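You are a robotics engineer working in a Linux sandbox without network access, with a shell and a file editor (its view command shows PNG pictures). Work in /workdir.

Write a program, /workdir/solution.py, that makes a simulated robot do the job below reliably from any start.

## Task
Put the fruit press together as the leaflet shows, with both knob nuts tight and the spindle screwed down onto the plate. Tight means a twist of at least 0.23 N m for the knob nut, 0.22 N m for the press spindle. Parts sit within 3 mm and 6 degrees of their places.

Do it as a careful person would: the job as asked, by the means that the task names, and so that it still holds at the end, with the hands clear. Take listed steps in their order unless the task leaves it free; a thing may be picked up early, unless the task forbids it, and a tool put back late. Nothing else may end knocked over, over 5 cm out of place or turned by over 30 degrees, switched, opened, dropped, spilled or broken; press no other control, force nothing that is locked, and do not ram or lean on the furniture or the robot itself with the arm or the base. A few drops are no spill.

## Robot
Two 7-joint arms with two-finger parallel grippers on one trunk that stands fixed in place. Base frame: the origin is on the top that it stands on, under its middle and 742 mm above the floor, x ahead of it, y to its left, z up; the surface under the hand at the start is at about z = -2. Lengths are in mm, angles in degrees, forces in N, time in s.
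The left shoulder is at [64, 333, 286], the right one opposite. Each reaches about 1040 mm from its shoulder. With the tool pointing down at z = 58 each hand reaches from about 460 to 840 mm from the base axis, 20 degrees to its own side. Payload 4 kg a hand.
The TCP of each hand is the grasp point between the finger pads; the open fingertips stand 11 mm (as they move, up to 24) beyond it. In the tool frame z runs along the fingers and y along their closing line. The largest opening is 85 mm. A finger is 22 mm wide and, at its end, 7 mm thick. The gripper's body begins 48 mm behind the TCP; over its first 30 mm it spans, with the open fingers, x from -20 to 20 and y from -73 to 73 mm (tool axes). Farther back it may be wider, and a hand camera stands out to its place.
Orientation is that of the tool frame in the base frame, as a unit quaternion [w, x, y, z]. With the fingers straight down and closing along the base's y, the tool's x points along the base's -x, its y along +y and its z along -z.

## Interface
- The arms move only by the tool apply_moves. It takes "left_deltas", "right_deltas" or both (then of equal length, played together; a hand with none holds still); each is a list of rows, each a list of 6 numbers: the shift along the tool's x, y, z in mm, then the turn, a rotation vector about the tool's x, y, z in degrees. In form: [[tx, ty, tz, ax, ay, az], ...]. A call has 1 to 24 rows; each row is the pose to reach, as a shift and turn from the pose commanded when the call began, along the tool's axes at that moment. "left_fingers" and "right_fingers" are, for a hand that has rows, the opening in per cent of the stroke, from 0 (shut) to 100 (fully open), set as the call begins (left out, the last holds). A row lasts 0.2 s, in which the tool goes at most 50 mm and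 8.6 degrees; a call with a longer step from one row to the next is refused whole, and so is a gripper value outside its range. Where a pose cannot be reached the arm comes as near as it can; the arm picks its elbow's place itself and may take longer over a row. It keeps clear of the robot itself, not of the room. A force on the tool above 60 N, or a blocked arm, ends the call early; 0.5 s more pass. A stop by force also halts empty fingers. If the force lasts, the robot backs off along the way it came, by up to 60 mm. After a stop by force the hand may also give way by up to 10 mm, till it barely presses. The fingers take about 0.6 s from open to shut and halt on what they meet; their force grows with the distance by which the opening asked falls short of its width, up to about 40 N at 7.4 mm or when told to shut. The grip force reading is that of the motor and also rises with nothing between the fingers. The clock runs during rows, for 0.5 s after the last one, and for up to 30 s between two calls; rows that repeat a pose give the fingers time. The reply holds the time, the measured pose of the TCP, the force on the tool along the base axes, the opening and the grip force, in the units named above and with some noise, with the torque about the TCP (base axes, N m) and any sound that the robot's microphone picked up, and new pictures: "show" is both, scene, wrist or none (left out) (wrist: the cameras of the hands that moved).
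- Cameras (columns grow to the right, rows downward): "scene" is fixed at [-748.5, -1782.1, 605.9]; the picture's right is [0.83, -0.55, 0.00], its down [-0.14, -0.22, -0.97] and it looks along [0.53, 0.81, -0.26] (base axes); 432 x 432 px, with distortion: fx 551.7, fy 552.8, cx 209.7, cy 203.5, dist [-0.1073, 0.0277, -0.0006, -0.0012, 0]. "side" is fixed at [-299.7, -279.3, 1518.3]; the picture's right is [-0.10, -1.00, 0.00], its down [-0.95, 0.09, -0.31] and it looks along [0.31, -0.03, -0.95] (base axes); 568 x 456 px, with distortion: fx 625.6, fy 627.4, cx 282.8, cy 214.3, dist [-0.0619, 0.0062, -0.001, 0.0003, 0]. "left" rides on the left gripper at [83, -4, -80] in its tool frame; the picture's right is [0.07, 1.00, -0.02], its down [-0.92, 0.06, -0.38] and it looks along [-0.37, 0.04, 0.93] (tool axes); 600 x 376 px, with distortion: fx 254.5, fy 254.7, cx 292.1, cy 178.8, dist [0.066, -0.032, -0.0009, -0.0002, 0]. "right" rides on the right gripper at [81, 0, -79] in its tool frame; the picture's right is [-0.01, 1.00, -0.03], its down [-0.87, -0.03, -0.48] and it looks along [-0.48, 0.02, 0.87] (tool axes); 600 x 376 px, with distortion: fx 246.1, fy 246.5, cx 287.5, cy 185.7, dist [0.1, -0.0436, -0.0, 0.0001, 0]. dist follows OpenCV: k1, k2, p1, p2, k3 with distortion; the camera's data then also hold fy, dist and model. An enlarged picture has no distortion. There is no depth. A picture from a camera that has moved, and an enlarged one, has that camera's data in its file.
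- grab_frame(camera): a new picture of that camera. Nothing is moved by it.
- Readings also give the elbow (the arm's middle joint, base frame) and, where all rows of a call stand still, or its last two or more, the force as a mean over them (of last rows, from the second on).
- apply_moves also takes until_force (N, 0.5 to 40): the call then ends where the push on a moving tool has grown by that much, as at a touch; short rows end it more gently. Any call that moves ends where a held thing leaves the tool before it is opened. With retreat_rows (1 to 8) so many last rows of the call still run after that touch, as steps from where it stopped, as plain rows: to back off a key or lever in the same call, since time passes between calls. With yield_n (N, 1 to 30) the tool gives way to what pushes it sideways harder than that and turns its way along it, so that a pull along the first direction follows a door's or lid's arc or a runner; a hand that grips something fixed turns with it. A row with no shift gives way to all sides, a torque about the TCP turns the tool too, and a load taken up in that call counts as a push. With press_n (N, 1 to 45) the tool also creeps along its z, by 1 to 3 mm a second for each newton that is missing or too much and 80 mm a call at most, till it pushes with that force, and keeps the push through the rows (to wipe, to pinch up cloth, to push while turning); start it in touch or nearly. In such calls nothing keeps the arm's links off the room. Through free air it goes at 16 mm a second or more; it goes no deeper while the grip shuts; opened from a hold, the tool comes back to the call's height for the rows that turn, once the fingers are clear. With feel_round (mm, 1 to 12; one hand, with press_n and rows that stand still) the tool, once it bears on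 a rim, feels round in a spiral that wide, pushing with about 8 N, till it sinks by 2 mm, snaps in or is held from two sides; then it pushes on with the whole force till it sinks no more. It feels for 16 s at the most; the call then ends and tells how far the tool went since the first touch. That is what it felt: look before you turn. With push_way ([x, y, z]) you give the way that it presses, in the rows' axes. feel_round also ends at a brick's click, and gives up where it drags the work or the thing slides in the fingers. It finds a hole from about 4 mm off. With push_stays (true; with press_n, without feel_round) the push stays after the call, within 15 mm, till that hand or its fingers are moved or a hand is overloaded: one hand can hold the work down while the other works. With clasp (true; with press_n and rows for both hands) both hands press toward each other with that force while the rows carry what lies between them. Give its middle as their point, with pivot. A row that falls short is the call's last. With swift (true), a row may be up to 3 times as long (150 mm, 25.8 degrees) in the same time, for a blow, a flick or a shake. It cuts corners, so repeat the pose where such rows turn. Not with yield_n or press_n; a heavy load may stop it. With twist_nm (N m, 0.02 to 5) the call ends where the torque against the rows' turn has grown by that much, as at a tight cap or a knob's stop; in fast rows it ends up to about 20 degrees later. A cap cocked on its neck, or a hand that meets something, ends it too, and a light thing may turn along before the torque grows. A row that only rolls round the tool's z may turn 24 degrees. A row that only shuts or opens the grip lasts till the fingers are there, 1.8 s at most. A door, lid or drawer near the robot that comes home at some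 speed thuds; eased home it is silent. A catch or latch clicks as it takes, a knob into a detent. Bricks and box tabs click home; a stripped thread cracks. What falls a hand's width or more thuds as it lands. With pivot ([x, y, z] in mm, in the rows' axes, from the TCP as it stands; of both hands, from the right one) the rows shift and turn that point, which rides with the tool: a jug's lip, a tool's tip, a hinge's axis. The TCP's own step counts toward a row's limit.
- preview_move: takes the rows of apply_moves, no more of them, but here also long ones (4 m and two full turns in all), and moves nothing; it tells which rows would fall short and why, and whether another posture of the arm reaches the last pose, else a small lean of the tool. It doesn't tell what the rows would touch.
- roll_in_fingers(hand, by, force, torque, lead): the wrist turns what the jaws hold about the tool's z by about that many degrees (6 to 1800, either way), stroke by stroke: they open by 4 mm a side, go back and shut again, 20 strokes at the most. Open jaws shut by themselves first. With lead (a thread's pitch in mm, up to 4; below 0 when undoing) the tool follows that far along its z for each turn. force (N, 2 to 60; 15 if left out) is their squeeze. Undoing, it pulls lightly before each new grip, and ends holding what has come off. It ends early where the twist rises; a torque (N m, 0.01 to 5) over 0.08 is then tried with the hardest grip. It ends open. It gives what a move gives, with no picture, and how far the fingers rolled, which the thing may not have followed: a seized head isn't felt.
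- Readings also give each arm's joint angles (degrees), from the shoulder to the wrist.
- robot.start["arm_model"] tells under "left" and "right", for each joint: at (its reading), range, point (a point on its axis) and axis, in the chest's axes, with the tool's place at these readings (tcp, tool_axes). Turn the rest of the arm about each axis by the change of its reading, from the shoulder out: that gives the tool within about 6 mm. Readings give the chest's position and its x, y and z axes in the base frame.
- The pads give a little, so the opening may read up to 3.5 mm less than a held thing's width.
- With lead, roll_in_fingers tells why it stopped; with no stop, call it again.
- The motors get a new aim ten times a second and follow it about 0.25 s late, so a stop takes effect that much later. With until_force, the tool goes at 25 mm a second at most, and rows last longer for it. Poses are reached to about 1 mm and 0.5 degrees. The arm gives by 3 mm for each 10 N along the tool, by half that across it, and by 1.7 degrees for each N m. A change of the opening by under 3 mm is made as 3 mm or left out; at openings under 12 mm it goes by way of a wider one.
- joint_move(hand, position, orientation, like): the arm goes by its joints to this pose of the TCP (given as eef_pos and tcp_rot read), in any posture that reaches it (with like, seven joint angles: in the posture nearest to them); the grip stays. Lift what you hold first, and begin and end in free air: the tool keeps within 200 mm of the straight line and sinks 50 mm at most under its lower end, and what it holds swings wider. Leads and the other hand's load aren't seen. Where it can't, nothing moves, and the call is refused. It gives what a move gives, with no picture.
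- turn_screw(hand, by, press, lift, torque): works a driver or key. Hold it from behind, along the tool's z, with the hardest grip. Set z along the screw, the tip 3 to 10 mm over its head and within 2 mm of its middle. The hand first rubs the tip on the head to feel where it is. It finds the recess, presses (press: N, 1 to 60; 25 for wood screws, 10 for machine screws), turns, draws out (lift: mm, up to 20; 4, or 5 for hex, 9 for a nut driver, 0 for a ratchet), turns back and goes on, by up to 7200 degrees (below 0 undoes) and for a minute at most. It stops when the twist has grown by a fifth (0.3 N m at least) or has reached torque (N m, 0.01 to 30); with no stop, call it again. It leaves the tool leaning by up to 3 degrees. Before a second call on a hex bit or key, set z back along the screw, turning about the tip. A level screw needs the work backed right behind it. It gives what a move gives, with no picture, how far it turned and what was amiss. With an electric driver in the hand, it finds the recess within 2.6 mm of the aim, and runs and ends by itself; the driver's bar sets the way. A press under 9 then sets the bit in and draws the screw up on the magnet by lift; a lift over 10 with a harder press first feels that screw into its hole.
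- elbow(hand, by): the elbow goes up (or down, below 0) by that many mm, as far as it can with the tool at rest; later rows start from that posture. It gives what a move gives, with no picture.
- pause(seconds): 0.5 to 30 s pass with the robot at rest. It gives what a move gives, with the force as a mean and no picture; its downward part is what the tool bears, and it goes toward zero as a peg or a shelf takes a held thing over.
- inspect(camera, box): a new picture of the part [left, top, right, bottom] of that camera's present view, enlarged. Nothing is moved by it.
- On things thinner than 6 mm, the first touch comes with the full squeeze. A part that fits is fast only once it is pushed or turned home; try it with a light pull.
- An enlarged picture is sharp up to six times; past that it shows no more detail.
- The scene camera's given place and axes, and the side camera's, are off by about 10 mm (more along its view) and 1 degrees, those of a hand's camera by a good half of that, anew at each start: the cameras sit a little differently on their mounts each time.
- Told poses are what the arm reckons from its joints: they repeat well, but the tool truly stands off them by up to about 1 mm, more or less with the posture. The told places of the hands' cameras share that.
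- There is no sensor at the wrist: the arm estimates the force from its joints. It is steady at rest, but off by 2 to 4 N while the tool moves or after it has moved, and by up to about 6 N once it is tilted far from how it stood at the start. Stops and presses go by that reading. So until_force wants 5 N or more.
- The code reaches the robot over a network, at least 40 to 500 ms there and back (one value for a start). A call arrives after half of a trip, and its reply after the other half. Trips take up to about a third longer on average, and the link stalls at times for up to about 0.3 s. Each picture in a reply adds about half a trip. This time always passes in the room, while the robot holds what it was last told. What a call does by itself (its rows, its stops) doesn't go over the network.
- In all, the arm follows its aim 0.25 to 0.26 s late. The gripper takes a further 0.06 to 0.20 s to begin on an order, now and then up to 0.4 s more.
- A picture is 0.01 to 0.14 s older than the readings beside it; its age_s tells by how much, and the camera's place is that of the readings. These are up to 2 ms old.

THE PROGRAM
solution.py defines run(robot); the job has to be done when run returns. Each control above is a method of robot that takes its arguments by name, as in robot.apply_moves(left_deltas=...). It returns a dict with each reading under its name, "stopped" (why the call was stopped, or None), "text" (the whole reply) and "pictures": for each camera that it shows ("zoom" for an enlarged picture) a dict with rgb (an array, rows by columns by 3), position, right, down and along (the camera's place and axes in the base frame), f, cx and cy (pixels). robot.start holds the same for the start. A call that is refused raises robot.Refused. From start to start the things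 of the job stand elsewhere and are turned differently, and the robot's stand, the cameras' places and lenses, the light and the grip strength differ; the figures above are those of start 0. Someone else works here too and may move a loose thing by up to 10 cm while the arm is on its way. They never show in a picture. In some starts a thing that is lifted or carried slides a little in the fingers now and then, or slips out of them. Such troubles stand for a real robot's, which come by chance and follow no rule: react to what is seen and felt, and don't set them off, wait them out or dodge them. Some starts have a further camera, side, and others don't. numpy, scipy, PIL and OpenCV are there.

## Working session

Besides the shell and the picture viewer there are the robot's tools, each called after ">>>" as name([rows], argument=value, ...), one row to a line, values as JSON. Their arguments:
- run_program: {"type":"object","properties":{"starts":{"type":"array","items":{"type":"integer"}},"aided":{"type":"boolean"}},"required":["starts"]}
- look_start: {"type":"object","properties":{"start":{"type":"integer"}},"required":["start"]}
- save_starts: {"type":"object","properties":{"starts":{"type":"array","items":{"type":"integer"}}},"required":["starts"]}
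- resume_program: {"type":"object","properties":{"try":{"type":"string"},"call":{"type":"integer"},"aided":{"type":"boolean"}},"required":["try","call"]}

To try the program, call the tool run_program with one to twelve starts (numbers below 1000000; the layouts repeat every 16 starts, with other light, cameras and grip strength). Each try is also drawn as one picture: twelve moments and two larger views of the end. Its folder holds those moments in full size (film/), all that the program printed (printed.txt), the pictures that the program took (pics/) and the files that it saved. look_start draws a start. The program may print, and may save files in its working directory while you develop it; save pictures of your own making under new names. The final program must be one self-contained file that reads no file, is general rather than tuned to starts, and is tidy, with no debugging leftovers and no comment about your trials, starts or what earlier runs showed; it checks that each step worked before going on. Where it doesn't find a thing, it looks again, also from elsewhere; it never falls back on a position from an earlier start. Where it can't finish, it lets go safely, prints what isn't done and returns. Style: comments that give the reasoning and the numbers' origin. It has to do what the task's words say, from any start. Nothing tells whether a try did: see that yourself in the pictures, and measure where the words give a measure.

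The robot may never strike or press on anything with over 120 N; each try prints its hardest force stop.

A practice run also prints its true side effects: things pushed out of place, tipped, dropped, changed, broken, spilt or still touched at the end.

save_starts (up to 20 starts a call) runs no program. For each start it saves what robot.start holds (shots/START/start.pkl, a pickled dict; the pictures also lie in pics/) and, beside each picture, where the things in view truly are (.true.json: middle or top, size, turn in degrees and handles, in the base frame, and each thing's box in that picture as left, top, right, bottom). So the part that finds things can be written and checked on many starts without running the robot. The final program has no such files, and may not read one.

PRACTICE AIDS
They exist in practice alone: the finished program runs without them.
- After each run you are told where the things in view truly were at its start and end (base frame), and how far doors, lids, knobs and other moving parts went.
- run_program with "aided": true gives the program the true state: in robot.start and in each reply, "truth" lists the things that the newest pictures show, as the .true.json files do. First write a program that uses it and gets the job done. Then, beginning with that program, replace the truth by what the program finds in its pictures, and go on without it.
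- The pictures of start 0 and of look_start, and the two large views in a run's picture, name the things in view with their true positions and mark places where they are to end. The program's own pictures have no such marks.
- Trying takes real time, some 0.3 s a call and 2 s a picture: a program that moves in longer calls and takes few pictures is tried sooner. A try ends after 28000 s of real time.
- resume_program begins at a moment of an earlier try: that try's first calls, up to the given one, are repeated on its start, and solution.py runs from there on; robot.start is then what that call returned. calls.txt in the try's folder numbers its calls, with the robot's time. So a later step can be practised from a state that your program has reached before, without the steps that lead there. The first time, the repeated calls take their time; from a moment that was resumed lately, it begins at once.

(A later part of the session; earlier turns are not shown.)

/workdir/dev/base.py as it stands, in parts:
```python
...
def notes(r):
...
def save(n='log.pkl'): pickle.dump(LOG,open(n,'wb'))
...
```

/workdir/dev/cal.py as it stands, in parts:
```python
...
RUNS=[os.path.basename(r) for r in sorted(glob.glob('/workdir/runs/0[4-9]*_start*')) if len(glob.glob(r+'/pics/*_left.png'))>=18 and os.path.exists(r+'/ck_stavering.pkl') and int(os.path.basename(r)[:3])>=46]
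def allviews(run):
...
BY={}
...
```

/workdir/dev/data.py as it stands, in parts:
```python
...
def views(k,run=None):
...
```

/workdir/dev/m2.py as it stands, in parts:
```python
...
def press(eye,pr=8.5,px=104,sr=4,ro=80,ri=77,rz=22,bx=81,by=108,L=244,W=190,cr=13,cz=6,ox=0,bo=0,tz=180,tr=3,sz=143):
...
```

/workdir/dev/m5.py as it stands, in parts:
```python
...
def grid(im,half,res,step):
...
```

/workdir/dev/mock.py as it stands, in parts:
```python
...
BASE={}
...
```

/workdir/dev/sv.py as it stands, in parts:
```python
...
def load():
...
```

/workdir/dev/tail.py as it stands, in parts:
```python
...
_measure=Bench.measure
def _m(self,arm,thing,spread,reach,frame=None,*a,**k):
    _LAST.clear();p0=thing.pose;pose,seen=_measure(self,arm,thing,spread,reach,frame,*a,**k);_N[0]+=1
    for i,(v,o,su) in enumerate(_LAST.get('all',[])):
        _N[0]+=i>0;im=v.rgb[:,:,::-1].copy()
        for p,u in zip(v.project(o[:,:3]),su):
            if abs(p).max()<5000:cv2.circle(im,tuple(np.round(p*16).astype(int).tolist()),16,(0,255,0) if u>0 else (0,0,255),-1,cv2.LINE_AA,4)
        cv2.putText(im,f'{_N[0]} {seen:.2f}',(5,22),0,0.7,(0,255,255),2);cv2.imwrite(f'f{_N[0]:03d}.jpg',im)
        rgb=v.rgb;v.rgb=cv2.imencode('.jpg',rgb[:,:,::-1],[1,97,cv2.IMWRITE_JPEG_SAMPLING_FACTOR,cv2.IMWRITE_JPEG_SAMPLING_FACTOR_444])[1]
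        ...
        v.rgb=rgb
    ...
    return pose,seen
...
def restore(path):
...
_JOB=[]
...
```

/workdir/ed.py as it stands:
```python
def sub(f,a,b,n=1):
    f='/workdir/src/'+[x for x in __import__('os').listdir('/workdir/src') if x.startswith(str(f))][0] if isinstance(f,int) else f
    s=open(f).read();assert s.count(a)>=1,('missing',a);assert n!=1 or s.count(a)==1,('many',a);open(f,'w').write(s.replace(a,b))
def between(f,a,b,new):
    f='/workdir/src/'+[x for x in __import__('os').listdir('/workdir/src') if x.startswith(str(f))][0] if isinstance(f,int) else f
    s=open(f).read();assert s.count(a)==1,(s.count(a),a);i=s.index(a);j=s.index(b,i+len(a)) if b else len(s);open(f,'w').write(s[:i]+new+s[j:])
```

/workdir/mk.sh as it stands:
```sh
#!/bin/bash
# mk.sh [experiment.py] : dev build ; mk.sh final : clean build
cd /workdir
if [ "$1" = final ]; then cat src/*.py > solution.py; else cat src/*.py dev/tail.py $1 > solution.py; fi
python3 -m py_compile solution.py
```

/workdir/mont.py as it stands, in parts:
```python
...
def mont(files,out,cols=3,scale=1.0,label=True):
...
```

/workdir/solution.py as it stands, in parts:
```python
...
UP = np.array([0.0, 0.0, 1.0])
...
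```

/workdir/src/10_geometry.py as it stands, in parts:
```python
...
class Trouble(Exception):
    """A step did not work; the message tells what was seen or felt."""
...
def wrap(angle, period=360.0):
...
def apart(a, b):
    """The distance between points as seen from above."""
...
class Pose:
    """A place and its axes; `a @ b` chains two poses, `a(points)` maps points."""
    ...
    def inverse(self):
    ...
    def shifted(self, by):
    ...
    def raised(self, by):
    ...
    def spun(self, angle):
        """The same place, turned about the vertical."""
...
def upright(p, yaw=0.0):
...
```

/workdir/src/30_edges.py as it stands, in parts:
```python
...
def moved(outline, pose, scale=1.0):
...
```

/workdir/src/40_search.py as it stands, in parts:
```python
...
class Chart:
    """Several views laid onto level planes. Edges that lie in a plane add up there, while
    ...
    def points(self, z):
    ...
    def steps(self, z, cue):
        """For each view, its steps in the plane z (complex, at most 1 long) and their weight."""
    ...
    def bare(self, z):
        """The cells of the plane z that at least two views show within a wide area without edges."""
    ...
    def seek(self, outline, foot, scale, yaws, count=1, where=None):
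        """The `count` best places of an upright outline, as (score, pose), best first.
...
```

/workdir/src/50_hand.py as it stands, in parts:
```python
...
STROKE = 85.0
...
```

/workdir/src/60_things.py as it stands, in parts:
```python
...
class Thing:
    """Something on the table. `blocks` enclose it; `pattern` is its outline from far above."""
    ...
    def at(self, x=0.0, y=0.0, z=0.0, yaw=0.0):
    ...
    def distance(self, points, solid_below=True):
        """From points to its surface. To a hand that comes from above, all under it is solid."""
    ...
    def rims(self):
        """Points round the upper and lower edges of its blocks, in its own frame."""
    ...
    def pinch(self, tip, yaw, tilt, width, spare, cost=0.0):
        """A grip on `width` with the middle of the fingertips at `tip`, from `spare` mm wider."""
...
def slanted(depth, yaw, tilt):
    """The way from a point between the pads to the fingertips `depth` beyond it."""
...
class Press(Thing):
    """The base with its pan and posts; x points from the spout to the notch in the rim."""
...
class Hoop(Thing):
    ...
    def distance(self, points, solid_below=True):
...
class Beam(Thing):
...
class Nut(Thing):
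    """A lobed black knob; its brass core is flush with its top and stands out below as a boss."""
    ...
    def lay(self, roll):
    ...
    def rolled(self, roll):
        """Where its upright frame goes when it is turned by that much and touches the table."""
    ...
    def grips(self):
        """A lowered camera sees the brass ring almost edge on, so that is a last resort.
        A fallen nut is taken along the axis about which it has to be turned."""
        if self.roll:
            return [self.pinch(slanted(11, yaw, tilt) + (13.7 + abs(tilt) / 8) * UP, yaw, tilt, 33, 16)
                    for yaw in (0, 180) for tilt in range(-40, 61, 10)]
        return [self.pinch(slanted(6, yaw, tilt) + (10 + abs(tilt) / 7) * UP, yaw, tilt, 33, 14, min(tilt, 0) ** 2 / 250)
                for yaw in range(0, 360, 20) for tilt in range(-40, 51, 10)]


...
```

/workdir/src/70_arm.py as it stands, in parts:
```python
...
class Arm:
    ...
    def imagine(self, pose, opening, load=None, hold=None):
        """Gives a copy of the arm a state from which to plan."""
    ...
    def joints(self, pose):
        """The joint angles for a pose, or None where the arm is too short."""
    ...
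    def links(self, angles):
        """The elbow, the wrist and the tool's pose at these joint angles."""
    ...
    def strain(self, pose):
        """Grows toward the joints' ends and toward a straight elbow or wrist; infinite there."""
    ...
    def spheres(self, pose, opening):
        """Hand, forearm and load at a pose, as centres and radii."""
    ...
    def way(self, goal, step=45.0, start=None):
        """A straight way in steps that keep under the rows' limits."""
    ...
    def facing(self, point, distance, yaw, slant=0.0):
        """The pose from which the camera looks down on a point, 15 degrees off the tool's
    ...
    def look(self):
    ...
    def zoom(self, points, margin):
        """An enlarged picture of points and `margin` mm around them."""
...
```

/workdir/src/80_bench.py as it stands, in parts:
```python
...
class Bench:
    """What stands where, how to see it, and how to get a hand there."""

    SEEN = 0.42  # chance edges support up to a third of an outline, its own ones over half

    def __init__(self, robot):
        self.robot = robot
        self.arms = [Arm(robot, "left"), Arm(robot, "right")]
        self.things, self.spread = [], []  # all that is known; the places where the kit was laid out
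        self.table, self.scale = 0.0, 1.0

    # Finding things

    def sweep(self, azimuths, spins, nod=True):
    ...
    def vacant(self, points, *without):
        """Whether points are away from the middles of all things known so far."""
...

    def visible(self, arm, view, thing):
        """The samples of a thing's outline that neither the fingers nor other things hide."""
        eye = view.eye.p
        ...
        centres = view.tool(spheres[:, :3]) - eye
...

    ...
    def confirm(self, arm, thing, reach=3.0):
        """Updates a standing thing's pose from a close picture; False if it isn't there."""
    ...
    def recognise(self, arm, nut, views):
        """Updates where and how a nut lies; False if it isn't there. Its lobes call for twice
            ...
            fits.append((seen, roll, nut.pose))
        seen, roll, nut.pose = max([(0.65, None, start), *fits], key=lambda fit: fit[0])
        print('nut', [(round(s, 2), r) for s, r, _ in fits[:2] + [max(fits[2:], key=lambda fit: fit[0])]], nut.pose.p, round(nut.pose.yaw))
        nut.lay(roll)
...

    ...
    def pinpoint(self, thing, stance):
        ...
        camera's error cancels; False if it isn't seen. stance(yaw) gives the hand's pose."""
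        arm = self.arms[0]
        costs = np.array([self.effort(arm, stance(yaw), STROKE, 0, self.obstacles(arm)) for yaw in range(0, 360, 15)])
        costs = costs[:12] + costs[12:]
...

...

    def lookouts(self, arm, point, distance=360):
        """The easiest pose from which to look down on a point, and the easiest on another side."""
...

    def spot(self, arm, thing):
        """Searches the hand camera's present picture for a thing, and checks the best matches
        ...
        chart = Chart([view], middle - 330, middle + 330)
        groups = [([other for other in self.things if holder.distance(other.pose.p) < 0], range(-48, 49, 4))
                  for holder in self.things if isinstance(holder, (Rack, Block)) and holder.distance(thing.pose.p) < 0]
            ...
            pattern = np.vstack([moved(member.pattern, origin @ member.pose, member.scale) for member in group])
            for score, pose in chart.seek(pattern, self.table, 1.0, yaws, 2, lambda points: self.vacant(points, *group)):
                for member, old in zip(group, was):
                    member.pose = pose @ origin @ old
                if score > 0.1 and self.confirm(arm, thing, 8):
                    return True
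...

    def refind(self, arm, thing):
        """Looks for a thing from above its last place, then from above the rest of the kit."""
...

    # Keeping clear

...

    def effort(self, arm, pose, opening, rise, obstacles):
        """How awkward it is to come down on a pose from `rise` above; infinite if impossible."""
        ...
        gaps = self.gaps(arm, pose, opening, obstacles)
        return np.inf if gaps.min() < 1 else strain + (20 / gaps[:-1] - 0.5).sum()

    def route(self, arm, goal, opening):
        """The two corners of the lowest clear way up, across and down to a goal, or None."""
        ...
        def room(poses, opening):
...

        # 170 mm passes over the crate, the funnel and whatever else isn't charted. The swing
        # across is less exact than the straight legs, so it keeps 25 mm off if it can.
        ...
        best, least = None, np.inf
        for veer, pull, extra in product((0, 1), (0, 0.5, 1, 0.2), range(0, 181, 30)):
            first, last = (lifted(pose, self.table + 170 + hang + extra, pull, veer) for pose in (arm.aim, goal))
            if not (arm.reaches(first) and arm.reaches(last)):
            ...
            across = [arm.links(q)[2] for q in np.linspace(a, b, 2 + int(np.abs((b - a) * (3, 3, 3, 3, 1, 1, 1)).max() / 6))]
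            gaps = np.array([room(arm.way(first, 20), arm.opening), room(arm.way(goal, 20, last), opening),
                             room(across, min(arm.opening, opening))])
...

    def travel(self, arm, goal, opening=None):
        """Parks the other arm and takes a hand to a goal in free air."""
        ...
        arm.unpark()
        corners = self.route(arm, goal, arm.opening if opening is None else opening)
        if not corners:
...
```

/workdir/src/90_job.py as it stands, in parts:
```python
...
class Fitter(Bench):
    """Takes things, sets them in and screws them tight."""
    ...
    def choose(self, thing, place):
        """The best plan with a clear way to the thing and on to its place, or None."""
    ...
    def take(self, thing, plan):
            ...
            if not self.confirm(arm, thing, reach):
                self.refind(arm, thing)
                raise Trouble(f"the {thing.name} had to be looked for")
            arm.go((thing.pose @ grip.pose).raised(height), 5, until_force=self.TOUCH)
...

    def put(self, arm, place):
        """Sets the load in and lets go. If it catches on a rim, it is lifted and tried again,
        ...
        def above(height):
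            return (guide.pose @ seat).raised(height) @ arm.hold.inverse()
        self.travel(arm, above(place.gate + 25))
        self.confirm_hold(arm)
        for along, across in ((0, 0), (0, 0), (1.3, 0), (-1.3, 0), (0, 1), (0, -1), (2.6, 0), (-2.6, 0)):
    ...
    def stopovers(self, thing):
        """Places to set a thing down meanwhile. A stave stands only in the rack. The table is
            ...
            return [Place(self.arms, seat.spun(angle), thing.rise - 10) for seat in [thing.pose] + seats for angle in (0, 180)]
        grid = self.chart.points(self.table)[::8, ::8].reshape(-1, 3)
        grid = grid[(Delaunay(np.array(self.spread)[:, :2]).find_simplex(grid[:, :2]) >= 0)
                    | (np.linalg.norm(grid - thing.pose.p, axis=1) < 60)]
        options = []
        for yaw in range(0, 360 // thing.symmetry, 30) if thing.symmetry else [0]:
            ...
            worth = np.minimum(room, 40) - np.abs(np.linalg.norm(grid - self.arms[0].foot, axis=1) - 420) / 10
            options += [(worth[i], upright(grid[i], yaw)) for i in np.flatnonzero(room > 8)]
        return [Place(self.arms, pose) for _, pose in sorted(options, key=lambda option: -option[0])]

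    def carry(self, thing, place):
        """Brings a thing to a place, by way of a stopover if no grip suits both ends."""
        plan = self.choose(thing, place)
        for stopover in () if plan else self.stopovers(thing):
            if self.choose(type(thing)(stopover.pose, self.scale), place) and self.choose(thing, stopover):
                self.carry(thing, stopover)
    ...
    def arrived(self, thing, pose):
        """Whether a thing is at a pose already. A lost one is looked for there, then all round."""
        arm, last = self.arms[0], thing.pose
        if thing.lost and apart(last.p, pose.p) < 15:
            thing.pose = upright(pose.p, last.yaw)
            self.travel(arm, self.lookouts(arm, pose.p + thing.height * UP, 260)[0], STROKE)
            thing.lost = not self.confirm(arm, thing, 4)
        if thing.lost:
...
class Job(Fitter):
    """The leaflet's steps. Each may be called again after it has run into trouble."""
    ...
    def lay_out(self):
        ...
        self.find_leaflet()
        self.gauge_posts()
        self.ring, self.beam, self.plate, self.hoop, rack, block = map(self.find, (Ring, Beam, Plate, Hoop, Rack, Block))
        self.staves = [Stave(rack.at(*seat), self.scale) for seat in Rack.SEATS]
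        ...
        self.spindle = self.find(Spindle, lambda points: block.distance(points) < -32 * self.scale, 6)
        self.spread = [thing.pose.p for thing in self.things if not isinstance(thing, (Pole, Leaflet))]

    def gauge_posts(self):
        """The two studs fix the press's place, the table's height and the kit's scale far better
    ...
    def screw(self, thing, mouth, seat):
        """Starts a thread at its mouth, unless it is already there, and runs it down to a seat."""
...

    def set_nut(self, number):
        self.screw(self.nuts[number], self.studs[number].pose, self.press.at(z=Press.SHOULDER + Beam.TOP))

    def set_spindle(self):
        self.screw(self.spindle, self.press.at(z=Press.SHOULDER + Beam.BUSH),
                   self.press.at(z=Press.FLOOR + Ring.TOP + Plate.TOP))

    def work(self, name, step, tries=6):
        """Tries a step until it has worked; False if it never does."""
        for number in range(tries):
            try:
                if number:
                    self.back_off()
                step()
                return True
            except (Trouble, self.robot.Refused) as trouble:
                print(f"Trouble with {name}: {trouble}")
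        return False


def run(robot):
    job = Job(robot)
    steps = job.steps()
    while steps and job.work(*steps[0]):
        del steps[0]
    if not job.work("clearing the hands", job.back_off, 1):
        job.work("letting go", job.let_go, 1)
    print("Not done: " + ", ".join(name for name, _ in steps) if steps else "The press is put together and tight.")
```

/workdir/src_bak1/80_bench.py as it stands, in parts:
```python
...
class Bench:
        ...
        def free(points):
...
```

```bash
cd /workdir && python3 - <<'E'
from ed import *
sub(80,'(0.65, None, start)','(0.7, None, start)')
sub(80,"[(round(s, 2), r) for s, r, _ in","[round(float(s), 2) for s, r, _ in")
sub(80,'''its own ones over half
''','''its own ones over half
    CLUTTER = 135  # the height of the funnel, the tallest thing that isn't part of the job
''')
sub(80,'''        self.things, self.spread = [], []  # all that is known; the places where the kit was laid out
''','''        self.things = []  # all that is known
''')
sub(80,'''    def visible(self, arm''','''    def map_table(self):
        """Notes the table's part between the things of the kit, its inner part, and the clutter:
        all that is neither known nor seen to be bare, such as the crate and the funnel."""
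        cells, cell = self.chart.points(self.table)[::4, ::4], 4 * Chart.CELL

        def shrunk(area, by):
            return cell * distance_transform_edt(area) > by

        def beside(things):
            return np.any([Thing.distance(thing, cells) < 30 for thing in things], axis=0)
        kit = [thing for thing in self.things if not isinstance(thing, (Pole, Leaflet))]
        between = Delaunay([thing.pose.p[:2] for thing in kit]).find_simplex(cells[..., :2]) >= 0
        # Floor and lawn may look bare too, but at most thin bridges join them to the table.
        patches = label(shrunk(self.chart.bare(self.table)[::4, ::4] | between | beside(kit), 24))[0]
        table = patches == np.bincount(patches[between]).argmax()
        table = shrunk(~shrunk(~table, 24 + 30) | ~shrunk(~beside(self.obstacles(self.arms[0])), 30), 30)  # shadows close up
        self.between, self.inner, self.clutter = cells[between], cells[shrunk(table, 130)], KDTree(cells[~table, :2])

    def visible(self, arm''')
between(80,'''    def lookouts(self''','''    def spot(self''','''    def lookouts(self, point, distance=360, slant=0, arms=None):
        """The first of the arms that can look down on a point, with the easiest pose for that near
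        a slant, and the easiest on another side."""
        for arm in arms or self.arms:
            obstacles = self.obstacles(arm)
            poses = [(self.effort(arm, pose, STROKE, 0, obstacles) + abs(abs(angle) - slant) / 5, pose)
                     for yaw, angle in product(range(0, 360, 20), range(-45, 31, 15))
                     for pose in [arm.facing(point, distance, yaw, angle)]]
            poses = [pose for cost, pose in sorted(poses, key=lambda option: option[0]) if cost < np.inf]
            if poses:
                break
        return arm, poses[:1] + [pose for pose in poses if abs(wrap(pose.yaw - poses[0].yaw)) > 75][:1]

''')
sub(80,'''yaws, 2, lambda points: self.vacant(points, *group)):''','''yaws, 3, lambda points: self.vacant(points, *group)):''')
sub(80,'''                if score > 0.1 and self.confirm(arm, thing, 8):''','''                if score > 0.1 and (self.recognise(arm, thing, [arm.zoom(pose.p, 40)]) if isinstance(thing, Nut)
                                    else self.confirm(arm, thing, 8)):''')
between(80,'''    def refind(self''','''    # Keeping clear''','''    def refind(self, thing):
        """Looks for a thing from above its last place, then from above the rest of the table."""
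        point, left, sides = thing.pose.p, self.inner, 2
        while len(left):
            arm, poses = self.lookouts(point, arms=sorted(self.arms, key=lambda arm: arm.parked))
            for pose in poses[:sides]:
                self.travel(arm, pose, STROKE)
                if self.spot(arm, thing):
                    return
            left, sides = left[apart(left, point) > 200], 1  # so far round its middle, a picture shows even a nut well
            point = min(left, key=lambda cell: apart(cell, thing.pose.p), default=None)
        raise Trouble(f"the {thing.name} is nowhere to be seen")

''')
sub(80,'''    def effort(self''','''    def intrusion(self, arm, pose, opening):
        """How deep the arm or its load would dip into the space where clutter may stand."""
        centres, radii = arm.spheres(pose, opening)
        depths = self.table + self.CLUTTER - (centres[:, 2] - radii)
        return depths[self.clutter.query(centres[:, :2], distance_upper_bound=60)[0] < radii + 8].max(initial=0)

    def effort(self''')
sub(80,'''        return np.inf if gaps.min() < 1 else strain + (20 / gaps[:-1] - 0.5).sum()
''','''        if gaps.min() < 1:
            return np.inf
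        return strain + (20 / gaps[:-1] - 0.5).sum() + self.intrusion(arm, pose, opening) / 15
''')
sub(80,'''    def route(self, arm, goal, opening):''','''    def route(self, arm, goal, opening, low=False):''')
between(80,'''        # 170 mm passes over the crate''','''        hang =''','''        # The swing across is less exact than the straight legs, so it keeps 25 mm off if it can.
''')
sub(80,'''for veer, pull, extra in product((0, 1), (0, 0.5, 1, 0.2), range(0, 181, 30)):''','''for veer, pull, height in product((0, 1), (0, 0.5, 1, 0.2), (40, 70) if low else range(self.CLUTTER + 35, 351, 30)):''')
sub(80,'''self.table + 170 + hang + extra''','''self.table + height + hang''')
sub(80,'''            gaps = np.array([room(arm.way(first''','''            if low and any(self.intrusion(arm, pose, opening) for pose in across):
                continue
            gaps = np.array([room(arm.way(first''')
sub(80,'''def travel(self, arm, goal, opening=None):''','''def travel(self, arm, goal, opening=None, low=False):''')
sub(80,'''arm.opening if opening is None else opening)''','''arm.opening if opening is None else opening, low)''')

# job
sub(90,'''                self.refind(arm, thing)
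                raise''','''                self.refind(thing)
                raise''')
sub(90,'''            self.refind(arm, thing)
            thing.lost''','''            self.refind(thing)
            thing.lost''')
sub(90,'''    def put(self, arm, place):''','''    def skim(self, arm, goal):
        """Carries the load toward a goal as far as it can stay low over the table."""
        for angles in np.linspace(arm.joints(goal), arm.angles, 20):
            over = arm.links(angles)[2]
            stop = Pose((*over.p[:2], arm.aim.p[2]), arm.aim.R).spun(over.yaw - arm.aim.yaw)
            if apart(stop.p, arm.aim.p) < 60:
                break
            if arm.strain(stop) < np.inf and self.gaps(arm, stop, arm.opening, self.obstacles(arm)).min() > 35:
                double = copy(arm)
                double.imagine(stop, arm.opening, arm.load, arm.hold)
                if self.route(arm, stop, arm.opening, low=True) and self.route(double, goal, arm.opening):
                    self.travel(arm, stop, low=True)
                    break

    def put(self, arm, place):''')
sub(90,'''        self.travel(arm, above(place.gate + 25))
''','''        if thing.tumbles:
            self.skim(arm, above(place.gate + 25))
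        self.travel(arm, above(place.gate + 25))
''')
sub(90,'''        arm, last = self.arms[0], thing.pose
        if thing.lost and apart(last.p, pose.p) < 15:
            thing.pose = upright(pose.p, last.yaw)
            self.travel(arm, self.lookouts(arm, pose.p + thing.height * UP, 260)[0], STROKE)
''','''        last = thing.pose
        if thing.lost and apart(last.p, pose.p) < 15:
            thing.pose = upright(pose.p, last.yaw)
            arm, poses = self.lookouts(pose.p + thing.height * UP, 260)
            self.travel(arm, poses[0], STROKE)
''')
sub(90,'''        self.gauge_posts()
        self.ring, self.beam''','''        self.find_kit()
        self.gauge_posts()
        self.find_kit()

    def find_kit(self):
        self.things = [thing for thing in self.things if isinstance(thing, (Pole, Press, Leaflet))]
        self.ring, self.beam''')
sub(90,'''        self.spread = [thing.pose.p for thing in self.things if not isinstance(thing, (Pole, Leaflet))]
''','''        self.map_table()
''')
sub(90,'''        arm = self.arms[0]
        for pose in self.lookouts(arm, self.press.pose.p, 400):''','''        arm, poses = self.lookouts(self.press.pose.p, 400)
        for pose in poses:''')
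between(90,'''        grid = self.chart.points(self.table)''','''        options = []''','''        grid = np.vstack([self.between[::4], *[upright((*thing.pose.p[:2], self.table), angle)([(25, 0, 0), (50, 0, 0)])
                                               for angle in range(0, 360, 30)]])
''')
between(90,'''    def set_nut(self''','''    def set_spindle''','''    def set_nut(self, number):
        nut, mouth = self.nuts[number], self.studs[number].pose
        for _ in range(6):
            if self.arrived(nut, mouth.raised(-Nut.LEAD_IN)) or self.stands_upright(nut):
                self.screw(nut, mouth, self.press.at(z=Press.SHOULDER + Beam.TOP))
                return
            self.tip_up(nut)
        raise Trouble("the knob nut doesn't come to stand upright")

    def stands_upright(self, nut):
        """Only from aslant does an overturned nut differ from an upright one."""
        (arm, poses), views = self.lookouts(nut.pose.p, 200, 45), []
        for pose in poses:
            self.travel(arm, pose, STROKE)
            views.append(arm.zoom(nut.pose(nut.rims()), 15))
        if not (views and self.recognise(arm, nut, views)):
            nut.lost = True
            raise Trouble("the knob nut has to be looked for")
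        nut.lay(nut.roll or None)
        return not nut.roll

    def tip_up(self, nut):
        """Sets an overturned nut on its side, and one that lies on its side aslant by 35 degrees,
        from where it rocks onto its boss. The hand can't lean far enough to do both at once."""
        lean = nut.rolled(90 if nut.roll == 180 else 35) @ nut.rolled(nut.roll).inverse()
        for stopover, _ in product(self.stopovers(nut), range(1 if nut.symmetry else 12)):
            nut.pose = nut.pose.spun(0 if nut.symmetry else 30)
            place = stopover._replace(pose=stopover.pose @ Pose(self.scale * lean.p, lean.R))
            if self.choose(nut, place):
                self.carry(nut, place)
                nut.lost = True
                return
        raise Trouble("no grip on the knob nut would stand it up")

''')
E
sed -i 's/^def _m(self,arm,thing,spread,reach,frame=None,\*a,\*\*k):/&\n    if k.get("views"):return _measure(self,arm,thing,spread,reach,frame,*a,**k)/' dev/tail.py; ./mk.sh; grep -n "spread\b" src/90_job.py src/80_bench.py | grep self.spread; cat dev/mock.py
```

```text
from cal import *
import copy,data,builtins
G=data.__dict__
G['print']=lambda *a,**k:None
BASE={}
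for n in RUNS[::-1]:BASE.setdefault(int(n.split('start')[1])%16,n)
def place(a,p):
    q=a.joints(p)
    if q is None or not a.reaches(p):raise Trouble('MOCK unreachable')
    if abs(q[6])>175:raise Trouble('MOCK q7')
    a.pose=a.aim=p;a.angles=q
    if a.load:a.load.pose=p@a.hold
def follow(a,poses,opening=None,**k):
    if opening is not None:a.opening=min(opening,85)
    for p in poses[::3]+poses[-1:]:place(a,p)
Arm.follow=follow
def swing(a,g):a.pose=a.aim=g;a.angles=a.joints(g);a.load and setattr(a.load,'pose',g@a.hold)
Arm.swing=swing
Arm.trim=lambda a,g,w=0:place(a,g)
Arm.shut=lambda a,t,g:setattr(a,'opening',g.width)
Arm.zoom=lambda *a:object()
def measure(s,arm,thing,spread,reach,frame=None,guesses=None,stances=(None,),fine=0):
    for st in stances:
        if st:arm.go(st,25)
    return thing.pose,1.0
Bench.measure=measure
Bench.visible=lambda *a:np.zeros((20,9))
G['settle']=lambda tr,V,sp,r:(np.zeros(len(sp)),[0]*len(V));G['weakest']=lambda *a:1
def sink(s,arm,pl):place(arm,pl.pose.raised(pl.short)@arm.hold.inverse());return True
def catch(s,arm,pl):
    for a in range(0,pl.stroke+1,20):place(arm,pl.pose.spun(-a)@arm.hold.inverse())
    return True
Fitter.sink,Fitter.catch=sink,catch
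def tighten(s,thing,seat):
    arm=s.arms[0];grip=min(thing.grips(), key=lambda grip: (grip.cost, abs(grip.pose.yaw)))
    thing.pose=upright((*thing.pose.p[:2],seat),bearing(thing.pose.p-arm.foot)+90);s.travel(arm,(thing.pose@grip.pose).raised(38),grip.opening)
    for a in range(0,181,30):
        place(arm,thing.pose.spun(-a)@grip.pose)
        g=s.gaps(arm,arm.pose,grip.opening,[o for o in s.obstacles(arm,thing) if not isinstance(o,(Press,Beam))])
        if g.min()<3:s.notes.append(f'tighten gap {g.min():.0f}')
    s.release(arm,grip.opening)
Fitter.tighten=tighten
def true_basket(s,lee):
    arm=s.arms[0];seat=s.press.at(z=Press.FLOOR+s.SHOULDERS);s.see_basket(arm,seat)
    if lee>1:return
    R=s.rng
    s.press_hoop(arm,seat,R.uniform(0,360),24);s.pinch_basket(arm,seat,R.uniform(0,360));s.centre_basket(arm,seat)
    top=s.staves[R.integers(8)].pose(s.staves[0].height*UP);s.wipe_stave(arm,top,top+1);s.see_basket(arm,seat)
Job.true_basket=true_basket
_take=Fitter.take
def take(s,t,p):
    if p.arm is not s.arms[0]:s.notes.append('helper')
    if p.cost>25:s.notes.append(f'{t.name} cost {p.cost:.0f}')
    _take(s,t,p)
Fitter.take=take
_so=Fitter.stopovers
def so(s,t):s.notes.append('stopover '+t.name);return _so(s,t)
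Fitter.stopovers=so
def gap(a,b):return min(a.distance(b.pose(b.rims())*(1,1,0)+a.pose.p[2]*UP).min(),b.distance(a.pose(a.rims())*(1,1,0)+b.pose.p[2]*UP).min())
class R:Refused=ZeroDivisionError
def layout(seed):
    rng=np.random.default_rng(seed);j=ck(BASE[seed%16],'stavering');j.rng=rng;j.notes=[];j.robot=R
    for t in j.things:t.lost=False;t.stood=t.pose
    j.chart=Chart([],(-160,-950),(900,950))
    free=[t for t in j.things if isinstance(t,(Ring,Beam,Plate,Hoop,Rack,Block,Nut,Leaflet))]
    kids={t:[o for o in j.things if isinstance(t,Rack) and isinstance(o,Stave) or isinstance(t,Block) and isinstance(o,Spindle)] for t in free}
    fixed=[j.things[0]]+[Column(Pose(a.foot)) for a in j.arms]
    def move(t,d,yaw):
        M=Pose(t.pose.p+d,turn(z=yaw))@Pose(t.pose.p).inverse()
        for o in [t]+kids.get(t,[])+(j.studs if t is j.press else []):o.pose=M@o.pose
    def ok(t):
        return all(gap(t,o)>(-5 if o in fixed else 25 if not isinstance(o,Leaflet) and not isinstance(t,Leaflet) else 0) for o in free+fixed+[j.press] if o is not t) and t.pose.p[0]>-30
    if seed>=16:
        for t in [j.press]+list(rng.permutation(free)):
            for _ in range(12):
                k=0.4 if isinstance(t,(Press,Leaflet)) else 1
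                d,yaw=np.r_[rng.uniform(-70,70,2),0]*k,rng.uniform(-30,30)*k;move(t,d,yaw)
                if ok(t):break
                move(t,-d,-yaw)
    j.spread=[t.pose.p for t in j.things if not isinstance(t,(Pole,Leaflet))]
    a=j.arms[0];swing(a,a.station(0))
    return j,free,fixed
def go(seed):
    j,_,_=layout(seed);msgs=[]
    G['print']=lambda *a,**k:str(a[0]).startswith('Trouble') and msgs.append(a[0][13:])
    steps=[('posts',j.gauge_posts)]+j.steps()[1:]
    while steps and j.work(*steps[0],4):del steps[0]
    return j,steps,msgs
if __name__=='__main__':
    if sys.argv[1]=='gaps':
        for k in range(16):
            j,free,fixed=layout(k);A=free+[j.press];L=[t for t in A if isinstance(t,Leaflet)][0];A.remove(L)
            print(k,round(min(gap(a,b) for a in A for b in A if a is not b)),round(min(gap(a,b) for a in A for b in fixed)),round(min(gap(a,L) for a in A)),round(gap(j.press,L)),end=' | ')
    else:
        for seed in range(*map(int,sys.argv[1:])):
            t=time.time();j,steps,msgs=go(seed)
            print(seed,'FAIL' if steps else 'ok',round(time.time()-t),dict(Counter(j.notes)) or '',dict(Counter(msgs)) or '',flush=True)
```

```bash
cd /workdir && python3 - <<'E'
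from ed import *
sub(90,'''        self.find_kit()
        self.gauge_posts()
        self.find_kit()

    def find_kit(self):
        self.things = [thing for thing in self.things if isinstance(thing, (Pole, Press, Leaflet))]
''','''        self.gauge_posts()
''')
sub(80,'''        self.things = []  # all that is known
''','''        self.things, self.clutter = [], KDTree(np.empty((0, 2)))  # what is known, and where else something stands
''')
f='dev/mock.py'
sub(f,"    j.spread=[t.pose.p for t in j.things if not isinstance(t,(Pole,Leaflet))]\n","    j.chart.bare=lambda z:bare(seed%16);j.map_table()\n")
sub(f,"def layout(seed):",'''def bare(k):
    f=f'/workdir/dev/bare{k}.npy'
    if not os.path.exists(f):
        j,V=allviews(BY[k]);np.save(f,Chart(V,(-160,-950),(900,950)).bare(j.table))
    return np.load(f)
def recognise(s,arm,nut,views):nut.lay(getattr(nut,'true',0));return True
Bench.recognise=recognise
Bench.spot=lambda s,arm,t:True
_tip=Job.tip_up
def tip(s,nut):
    s.notes.append('tip');_tip(s,nut);nut.true-=90;nut.pose=upright((*nut.pose.p[:2],s.table),nut.pose.yaw)
Job.tip_up=tip
_skim=Fitter.skim
def skim(s,arm,goal):
    a=apart(arm.aim.p,goal.p);_skim(s,arm,goal);s.sk.append(f'{arm.load.name[-4:-2]}{a:.0f}>{apart(arm.aim.p,goal.p):.0f}')
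Fitter.skim=skim
def layout(seed):''')
sub(f,"j.notes=[];","j.notes=[];j.sk=[];")
sub(f,"    steps=[('posts',j.gauge_posts)]+j.steps()[1:]\n",'''    steps=[('posts',j.gauge_posts)]+j.steps()[1:]
    def fall(n):
        if hasattr(n,'true'):return
        while True:
            p=j.press.pose(j.rng.uniform(-1,1,3)*(350,600,0))
            if j.clutter.query(p[:2])[0]>10 and min(o.distance(p) for o in j.obstacles(j.arms[0],n))>20:break
        n.true=j.rng.choice([90,90,180]);n.pose=upright(p,j.rng.uniform(0,360));n.lost=True;j.sk.append(f'fell{n.true}@{p[0]:.0f},{p[1]:.0f}')
    if os.environ.get('FALL'):steps[14:14]=[('f',partial(fall,j.nuts[1]))];steps[13:13]=[('f',partial(fall,j.nuts[0]))]
''')
sub(f,"dict(Counter(msgs)) or '',flush","dict(Counter(msgs)) or '',*(j.sk if steps or os.environ.get('SK') else ()),flush")
sub(f,"for n in RUNS[::-1]:BASE.setdefault(int(n.split('start')[1])%16,n)","BASE=BY")
E
cd dev; cat > m.py <<'E'
from mock import *
ims=[]
for k in range(16):
    j,_,_=layout(k);im=np.full((240,135,3),200,np.uint8)
    for P,c in((j.clutter.data,0),(j.inner,(255,255,255)),(j.between,(0,200,0))):
        i=((P[:,:2]-j.chart.low)/8).round().astype(int);im[i[:,1],i[:,0]]=c
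    ims.append(im.transpose(1,0,2)[::-1,::-1])
mont(ims,'../v/a.png',4,1)
E
python3 m.py; export OMP_NUM_THREADS=1; (SK=1 python3 mock.py 0 16 2 > /tmp/a.txt 2>&1 & SK=1 python3 mock.py 1 16 2 > /tmp/b.txt 2>&1; wait); cat /tmp/a.txt /tmp/b.txt | cut -c1-200
```

```text
0 ok 21   la428>428 be272>211  n563>445  n428>132
2 ok 41   la442>178 be304>211  n601>310  n359>128
4 ok 35 {'stopover cross beam': 1, 'helper': 1}  la394>287 be264>0 be355>300  n427>358  n292>107
6 ok 30   la224>224 be332>197  n456>305  n405>122
8 ok 23   la407>175 be310>215  n614>359  n318>116
10 ok 20   la218>160 be278>203  n508>317  n353>145
12 ok 49 {'stopover cross beam': 1, 'helper': 1}  la418>191 be271>271 be273>273  n496>324  n400>146
14 ok 26   la443>178 be251>189  n578>339  n245>153
1 ok 32   la395>224 be309>262  n496>327  n441>114
3 ok 28   la380>214 be388>222  n617>300  n397>120
5 ok 22 {'helper': 1}  la264>264 be281>225  n446>326  n370>82
7 ok 29   la427>181 be284>233  n512>320  n350>107
9 ok 22   la194>194 be264>264  n593>311  n373>115
11 ok 36 {'stopover stave ring': 1, 'helper': 2, 'stopover knob nut': 1}  la396>165 be295>203  n473>302  n360>0  n156>156
13 ok 23 {'stave cost 25': 1, 'helper': 2}  la391>186 be327>195  n505>315  n426>109
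15 ok 26   la272>216 be246>246  n494>336  n368>153
```

View /workdir/v/a.png

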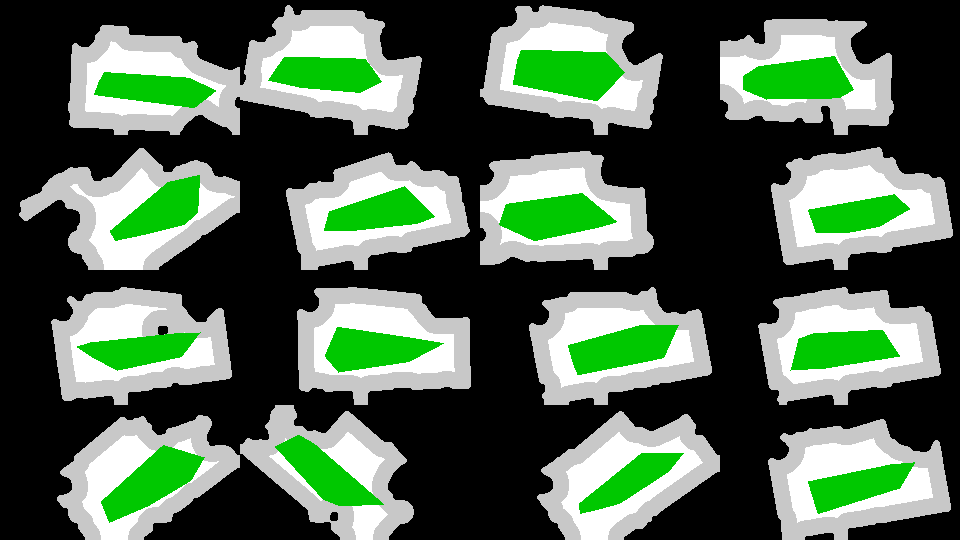

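```bash
cd /workdir && python3 - <<'E'
from ed import *
sub(80,'cells[shrunk(table, 130)]','cells[shrunk(table, 145)]')
between(80,'''    def spot(self''','''        groups = [(''','''    def spot(self, arm, thing, chart):
        """Searches a chart for a thing, and checks the best matches in close pictures.
        A holder and all that stands in it may have moved as one."""
''')
sub(80,'''                if score > 0.1 and (self.recognise(arm, thing, [arm.zoom(pose.p, 40)]) if isinstance(thing, Nut)
                                    else self.confirm(arm, thing, 8)):''','''                if score > 0.1 and self.confirm(arm, thing, 8):''')
sub(80,'''yaws, 3, lambda points: self.vacant(points, *group)):''','''yaws, 2, lambda points: self.vacant(points, *group)):''')
sub(80,'''    def refind(self''','''    def spot_nut(self, arm, nut, chart):
        """The same for a nut, which may lie any way up, and on the board or the beam as well."""
        def resting(points):
            gaps = [other.distance(points + 5 * UP, solid_below=False) for other in self.obstacles(arm, nut)]
            return np.abs(np.min([points[..., 2] + 5 - self.table, *gaps], axis=0) - 5) < 2
        last = nut.pose
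        for floor in (0, Press.BOARD, Press.SHOULDER + Beam.TOP):
            for score, nut.pose in chart.seek(Nut.pattern, self.table + floor * self.scale, self.scale, [0], 3, resting):
                if score > 0.15 and self.recognise(arm, nut, [arm.zoom(nut.pose.p + Nut.MIDDLE * UP, 35)]):
                    return True
        nut.pose = last
        return False

    def refind(self''')
sub(80,'''                if self.spot(arm, thing):
''','''                chart = Chart([arm.look()], point - 330, point + 330)
                if (self.spot_nut if isinstance(thing, Nut) else self.spot)(arm, thing, chart):
''')
sub('dev/mock.py',"Bench.spot=lambda s,arm,t:True","Bench.spot=Bench.spot_nut=lambda s,arm,t,c:True\nArm.look=lambda a:a.first")
E
cd dev; export OMP_NUM_THREADS=1; (FALL=1 timeout 560 python3 mock.py 0 32 2 > /tmp/a.txt 2>&1 & FALL=1 timeout 560 python3 mock.py 1 32 2 > /tmp/b.txt 2>&1; wait); cat /tmp/a.txt /tmp/b.txt | cut -c1-260
```

```text
0 FAIL 469 {'tip': 4, 'stopover knob nut': 4} {'knob nut 1: no grip on the knob nut would stand it up': 4} la428>428 be272>211 fell90@-45,101
1 ok 37 {'tip': 3, 'stopover knob nut': 3, 'helper': 2} 
3 ok 36 {'tip': 3, 'stopover knob nut': 3, 'helper': 1} 
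5 ok 23 {'helper': 1, 'tip': 2, 'stopover knob nut': 2} 
7 ok 33 {'tip': 4, 'stopover knob nut': 4, 'helper': 1} 
9 ok 23 {'tip': 2, 'stopover knob nut': 2} 
11 ok 48 {'stopover stave ring': 1, 'helper': 2, 'tip': 3, 'stopover knob nut': 3} 
```

```bash
cd /workdir && python3 - <<'E'
from ed import *
sub(90,'''            options += [(worth[i], upright(grid[i], yaw)) for i in np.flatnonzero(room > 8)]
''','''            free = room > 8
            while free.any():
                best = np.flatnonzero(free)[worth[free].argmax()]
                options.append((worth[best], upright(grid[best], yaw)))
                free &= apart(grid, grid[best]) > 60
''')
sub(90,'''for stopover, _ in product(self.stopovers(nut), range(1 if nut.symmetry else 12)):
            nut.pose = nut.pose.spun(0 if nut.symmetry else 30)
''','''for stopover in self.stopovers(nut):
            nut.pose = nut.pose.spun(0 if nut.symmetry else 50)  # an overturned one may be tipped any way
''')
E
cd dev; export OMP_NUM_THREADS=1; (FALL=1 timeout 560 python3 mock.py 0 32 2 > /tmp/a.txt 2>&1 & FALL=1 timeout 560 python3 mock.py 13 42 2 > /tmp/b.txt 2>&1; wait); cat /tmp/a.txt /tmp/b.txt | sed "s/'stopover knob nut'/sn/" | cut -c1-260
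```

```text
0 FAIL 76 {'tip': 4, sn: 4} {'knob nut 1: no grip on the knob nut would stand it up': 4} la428>428 be272>211 fell90@-45,101
2 FAIL 101 {'tip': 6, sn: 6} {'knob nut 2: no grip on the knob nut would stand it up': 4} la442>178 be304>211 fell180@371,423  n110>35  n556>556  n198>116 fell90@42,-212
4 ok 50 {'stopover cross beam': 1, 'helper': 2, 'tip': 4, sn: 4} 
6 ok 36 {'tip': 2, sn: 2} 
8 ok 36 {'tip': 3, sn: 3, 'helper': 1} 
10 ok 28 {'tip': 4, sn: 4, 'helper': 3} 
12 FAIL 80 {'stopover cross beam': 1, 'helper': 1, 'tip': 5, sn: 5} {'knob nut 2: no grip on the knob nut would stand it up': 4} la418>191 be271>271 be273>273 fell90@740,-490  n306>0  n230>147 fell90@45,208
14 ok 60 {'tip': 3, sn: 3, 'helper': 1, 'knob nut cost 30': 1} 
16 ok 28 {'tip': 4, sn: 4, 'helper': 1} 
18 ok 52 {'tip': 2, sn: 2} 
13 FAIL 34 {'stave cost 25': 1, 'helper': 2, 'tip': 2, sn: 2} {'knob nut 1: the left hand has no clear way': 2, 'knob nut 1: no grip on the knob nut would stand it up': 2} la391>186 be327>195 fell180@-35,-78
15 FAIL 62 {'tip': 4, sn: 4} {'knob nut 1: no grip on the knob nut would stand it up': 4} la272>216 be246>246 fell90@25,-109
17 ok 36 {'tip': 2, sn: 2} 
19 ok 38 {'tip': 2, sn: 2} 
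21 ok 49 {'tip': 4, sn: 4, 'helper': 1} 
23 ok 37 {'tip': 2, sn: 2, 'helper': 1} 
25 ok 29 {'tip': 3, sn: 3, 'helper': 1} 
27 ok 47 {'tip': 2, sn: 2} 
29 FAIL 46 {'tip': 5, sn: 5} {'knob nut 2: no grip on the knob nut would stand it up': 4} la394>172 be333>200 fell90@131,-124  n694>653  n379>301 fell90@948,282
31 FAIL 46 {'tip': 2, sn: 2, 'helper': 1} {'knob nut 2: the left hand has no clear way': 4} la301>210 be287>287 fell180@602,387  n920>835  n646>512  n382>323 fell90@-60,292
33 ok 46 {'tip': 3, sn: 3, 'helper': 1} 
35 ok 45 {'tip': 3, sn: 3} 
37 ok 36 {'helper': 3, 'tip': 2, sn: 2} 
```

```bash
cd /workdir && python3 - <<'E'
from ed import *
between(60,'''        """A lowered camera sees the brass ring''','''        return [self.pinch(slanted(6, yaw''','''        """A lowered camera sees the brass ring almost edge on, so that is a last resort.
        A fallen nut is taken deeper: by its lobes to be turned, or by its faces to be moved."""
        if self.roll:
            sides = [(0, 0, 33), (180, 0, 33)] + [(90, -2, self.TOP), (-90, -2, self.TOP)] * (self.roll == 90)
            return [self.pinch(slanted(11, yaw, tilt) + (x, 0, 13.7 + abs(tilt) / 8), yaw, tilt, width, 16)
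                    for yaw, x, width in sides for tilt in range(-40, 61, 10)]
''')
sub(90,'''        plan = self.choose(thing, place)
        for stopover in () if plan else self.stopovers(thing):
            if self.choose(type(thing)(stopover.pose, self.scale), place) and''','''        plan, double = self.choose(thing, place), copy(thing)
        for stopover in () if plan else self.stopovers(thing):
            double.pose = stopover.pose
            if self.choose(double, place) and''')
between(90,'''        for stopover in self.stopovers(nut):''','''    def set_spindle''','''        places = [place._replace(pose=place.pose @ Pose(self.scale * lean.p, lean.R)) for place in self.stopovers(nut)]
        for place in places + places[:1]:  # if none suits, the best one is reached by a stopover
            nut.pose = nut.pose.spun(0 if nut.symmetry else 50)  # an overturned one may be tipped any way
            if self.choose(nut, place):
                break
        self.carry(nut, place)
        nut.lost = True

''')
E
cd dev; export OMP_NUM_THREADS=1; (for s in 2 12; do FALL=1 python3 mock.py $s $((s+1)) ; done > /tmp/a.txt 2>&1 & for s in 15 29; do FALL=1 python3 mock.py $s $((s+1)); done > /tmp/b.txt 2>&1; wait); cat /tmp/a.txt /tmp/b.txt | sed "s/'stopover knob nut'/sn/" | cut -c1-260
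cd ..; cat > dev/x.py <<'E'
def main(robot):
    global VERBOSE
    VERBOSE=True
    job=restore('/workdir/runs/062_start2/ck_end.pkl')
    for a in job.arms:a.aim=a.pose
    job.chart=Chart([],(-160,-950),(900,950));job.chart.bare=lambda z:np.load('/workdir/dev/bare2.npy');job.map_table()
    def up(nut):
        for _ in range(4):
            job.arrived(nut,job.studs[0].pose)
            if job.stands_upright(nut):return
            job.tip_up(nut)
    for n in job.nuts:n.lost=True;n.pose=n.pose.shifted((40,-150,0))
    for n in job.nuts:job.work('nut',partial(up,n))
    _JOB[:]=[]
E
./mk.sh dev/x.py
```

```text
Traceback (most recent call last):
  File "/workdir/dev/mock.py", line 120, in <module>
    t=time.time();j,steps,msgs=go(seed)
                               ~~^^^^^^
  File "/workdir/dev/mock.py", line 111, in go
    while steps and j.work(*steps[0],4):del steps[0]
                    ~~~~~~^^^^^^^^^^^^^
  File "src", line 1993, in work
  File "src", line 1956, in set_nut
  File "/workdir/dev/mock.py", line 72, in tip
    s.notes.append('tip');_tip(s,nut);nut.true-=90;nut.pose=upright((*nut.pose.p[:2],s.table),nut.pose.yaw)
                          ~~~~^^^^^^^
  File "src", line 1978, in tip_up
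  File "src", line 1441, in choose
  File "src", line 1426, in plans
  File "src", line 741, in grips
TypeError: can't multiply sequence by non-int of type 'numpy.bool'
Traceback (most recent call last):
  File "/workdir/dev/mock.py", line 120, in <module>
    t=time.time();j,steps,msgs=go(seed)
                               ~~^^^^^^
  File "/workdir/dev/mock.py", line 111, in go
    while steps and j.work(*steps[0],4):del steps[0]
                    ~~~~~~^^^^^^^^^^^^^
  File "src", line 1993, in work
  File "src", line 1956, in set_nut
  File "/workdir/dev/mock.py", line 72, in tip
    s.notes.append('tip');_tip(s,nut);nut.true-=90;nut.pose=upright((*nut.pose.p[:2],s.table),nut.pose.yaw)
                          ~~~~^^^^^^^
  File "src", line 1978, in tip_up
  File "src", line 1441, in choose
  File "src", line 1426, in plans
  File "src", line 741, in grips
TypeError: can't multiply sequence by non-int of type 'numpy.bool'
Traceback (most recent call last):
  File "/workdir/dev/mock.py", line 120, in <module>
    t=time.time();j,steps,msgs=go(seed)
                               ~~^^^^^^
  File "/workdir/dev/mock.py", line 111, in go
    while steps and j.work(*steps[0],4):del steps[0]
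                    ~~~~~~^^^^^^^^^^^^^
  File "src", line 1993, in work
  File "src", line 1956, in set_nut
  File "/workdir/dev/mock.py", line 72, in tip
    s.notes.append('tip');_tip(s,nut);nut.true-=90;nut.pose=upright((*nut.pose.p[:2],s.table),nut.pose.yaw)
                          ~~~~^^^^^^^
  File "src", line 1978, in tip_up
  File "src", line 1441, in choose
  File "src", line 1426, in plans
  File "src", line 741, in grips
TypeError: can't multiply sequence by non-int of type 'numpy.bool'
Traceback (most recent call last):
  File "/workdir/dev/mock.py", line 120, in <module>
    t=time.time();j,steps,msgs=go(seed)
                               ~~^^^^^^
  File "/workdir/dev/mock.py", line 111, in go
    while steps and j.work(*steps[0],4):del steps[0]
                    ~~~~~~^^^^^^^^^^^^^
  File "src", line 1993, in work
  File "src", line 1956, in set_nut
  File "/workdir/dev/mock.py", line 72, in tip
    s.notes.append('tip');_tip(s,nut);nut.true-=90;nut.pose=upright((*nut.pose.p[:2],s.table),nut.pose.yaw)
                          ~~~~^^^^^^^
  File "src", line 1978, in tip_up
  File "src", line 1441, in choose
  File "src", line 1426, in plans
  File "src", line 741, in grips
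TypeError: can't multiply sequence by non-int of type 'numpy.bool'
```

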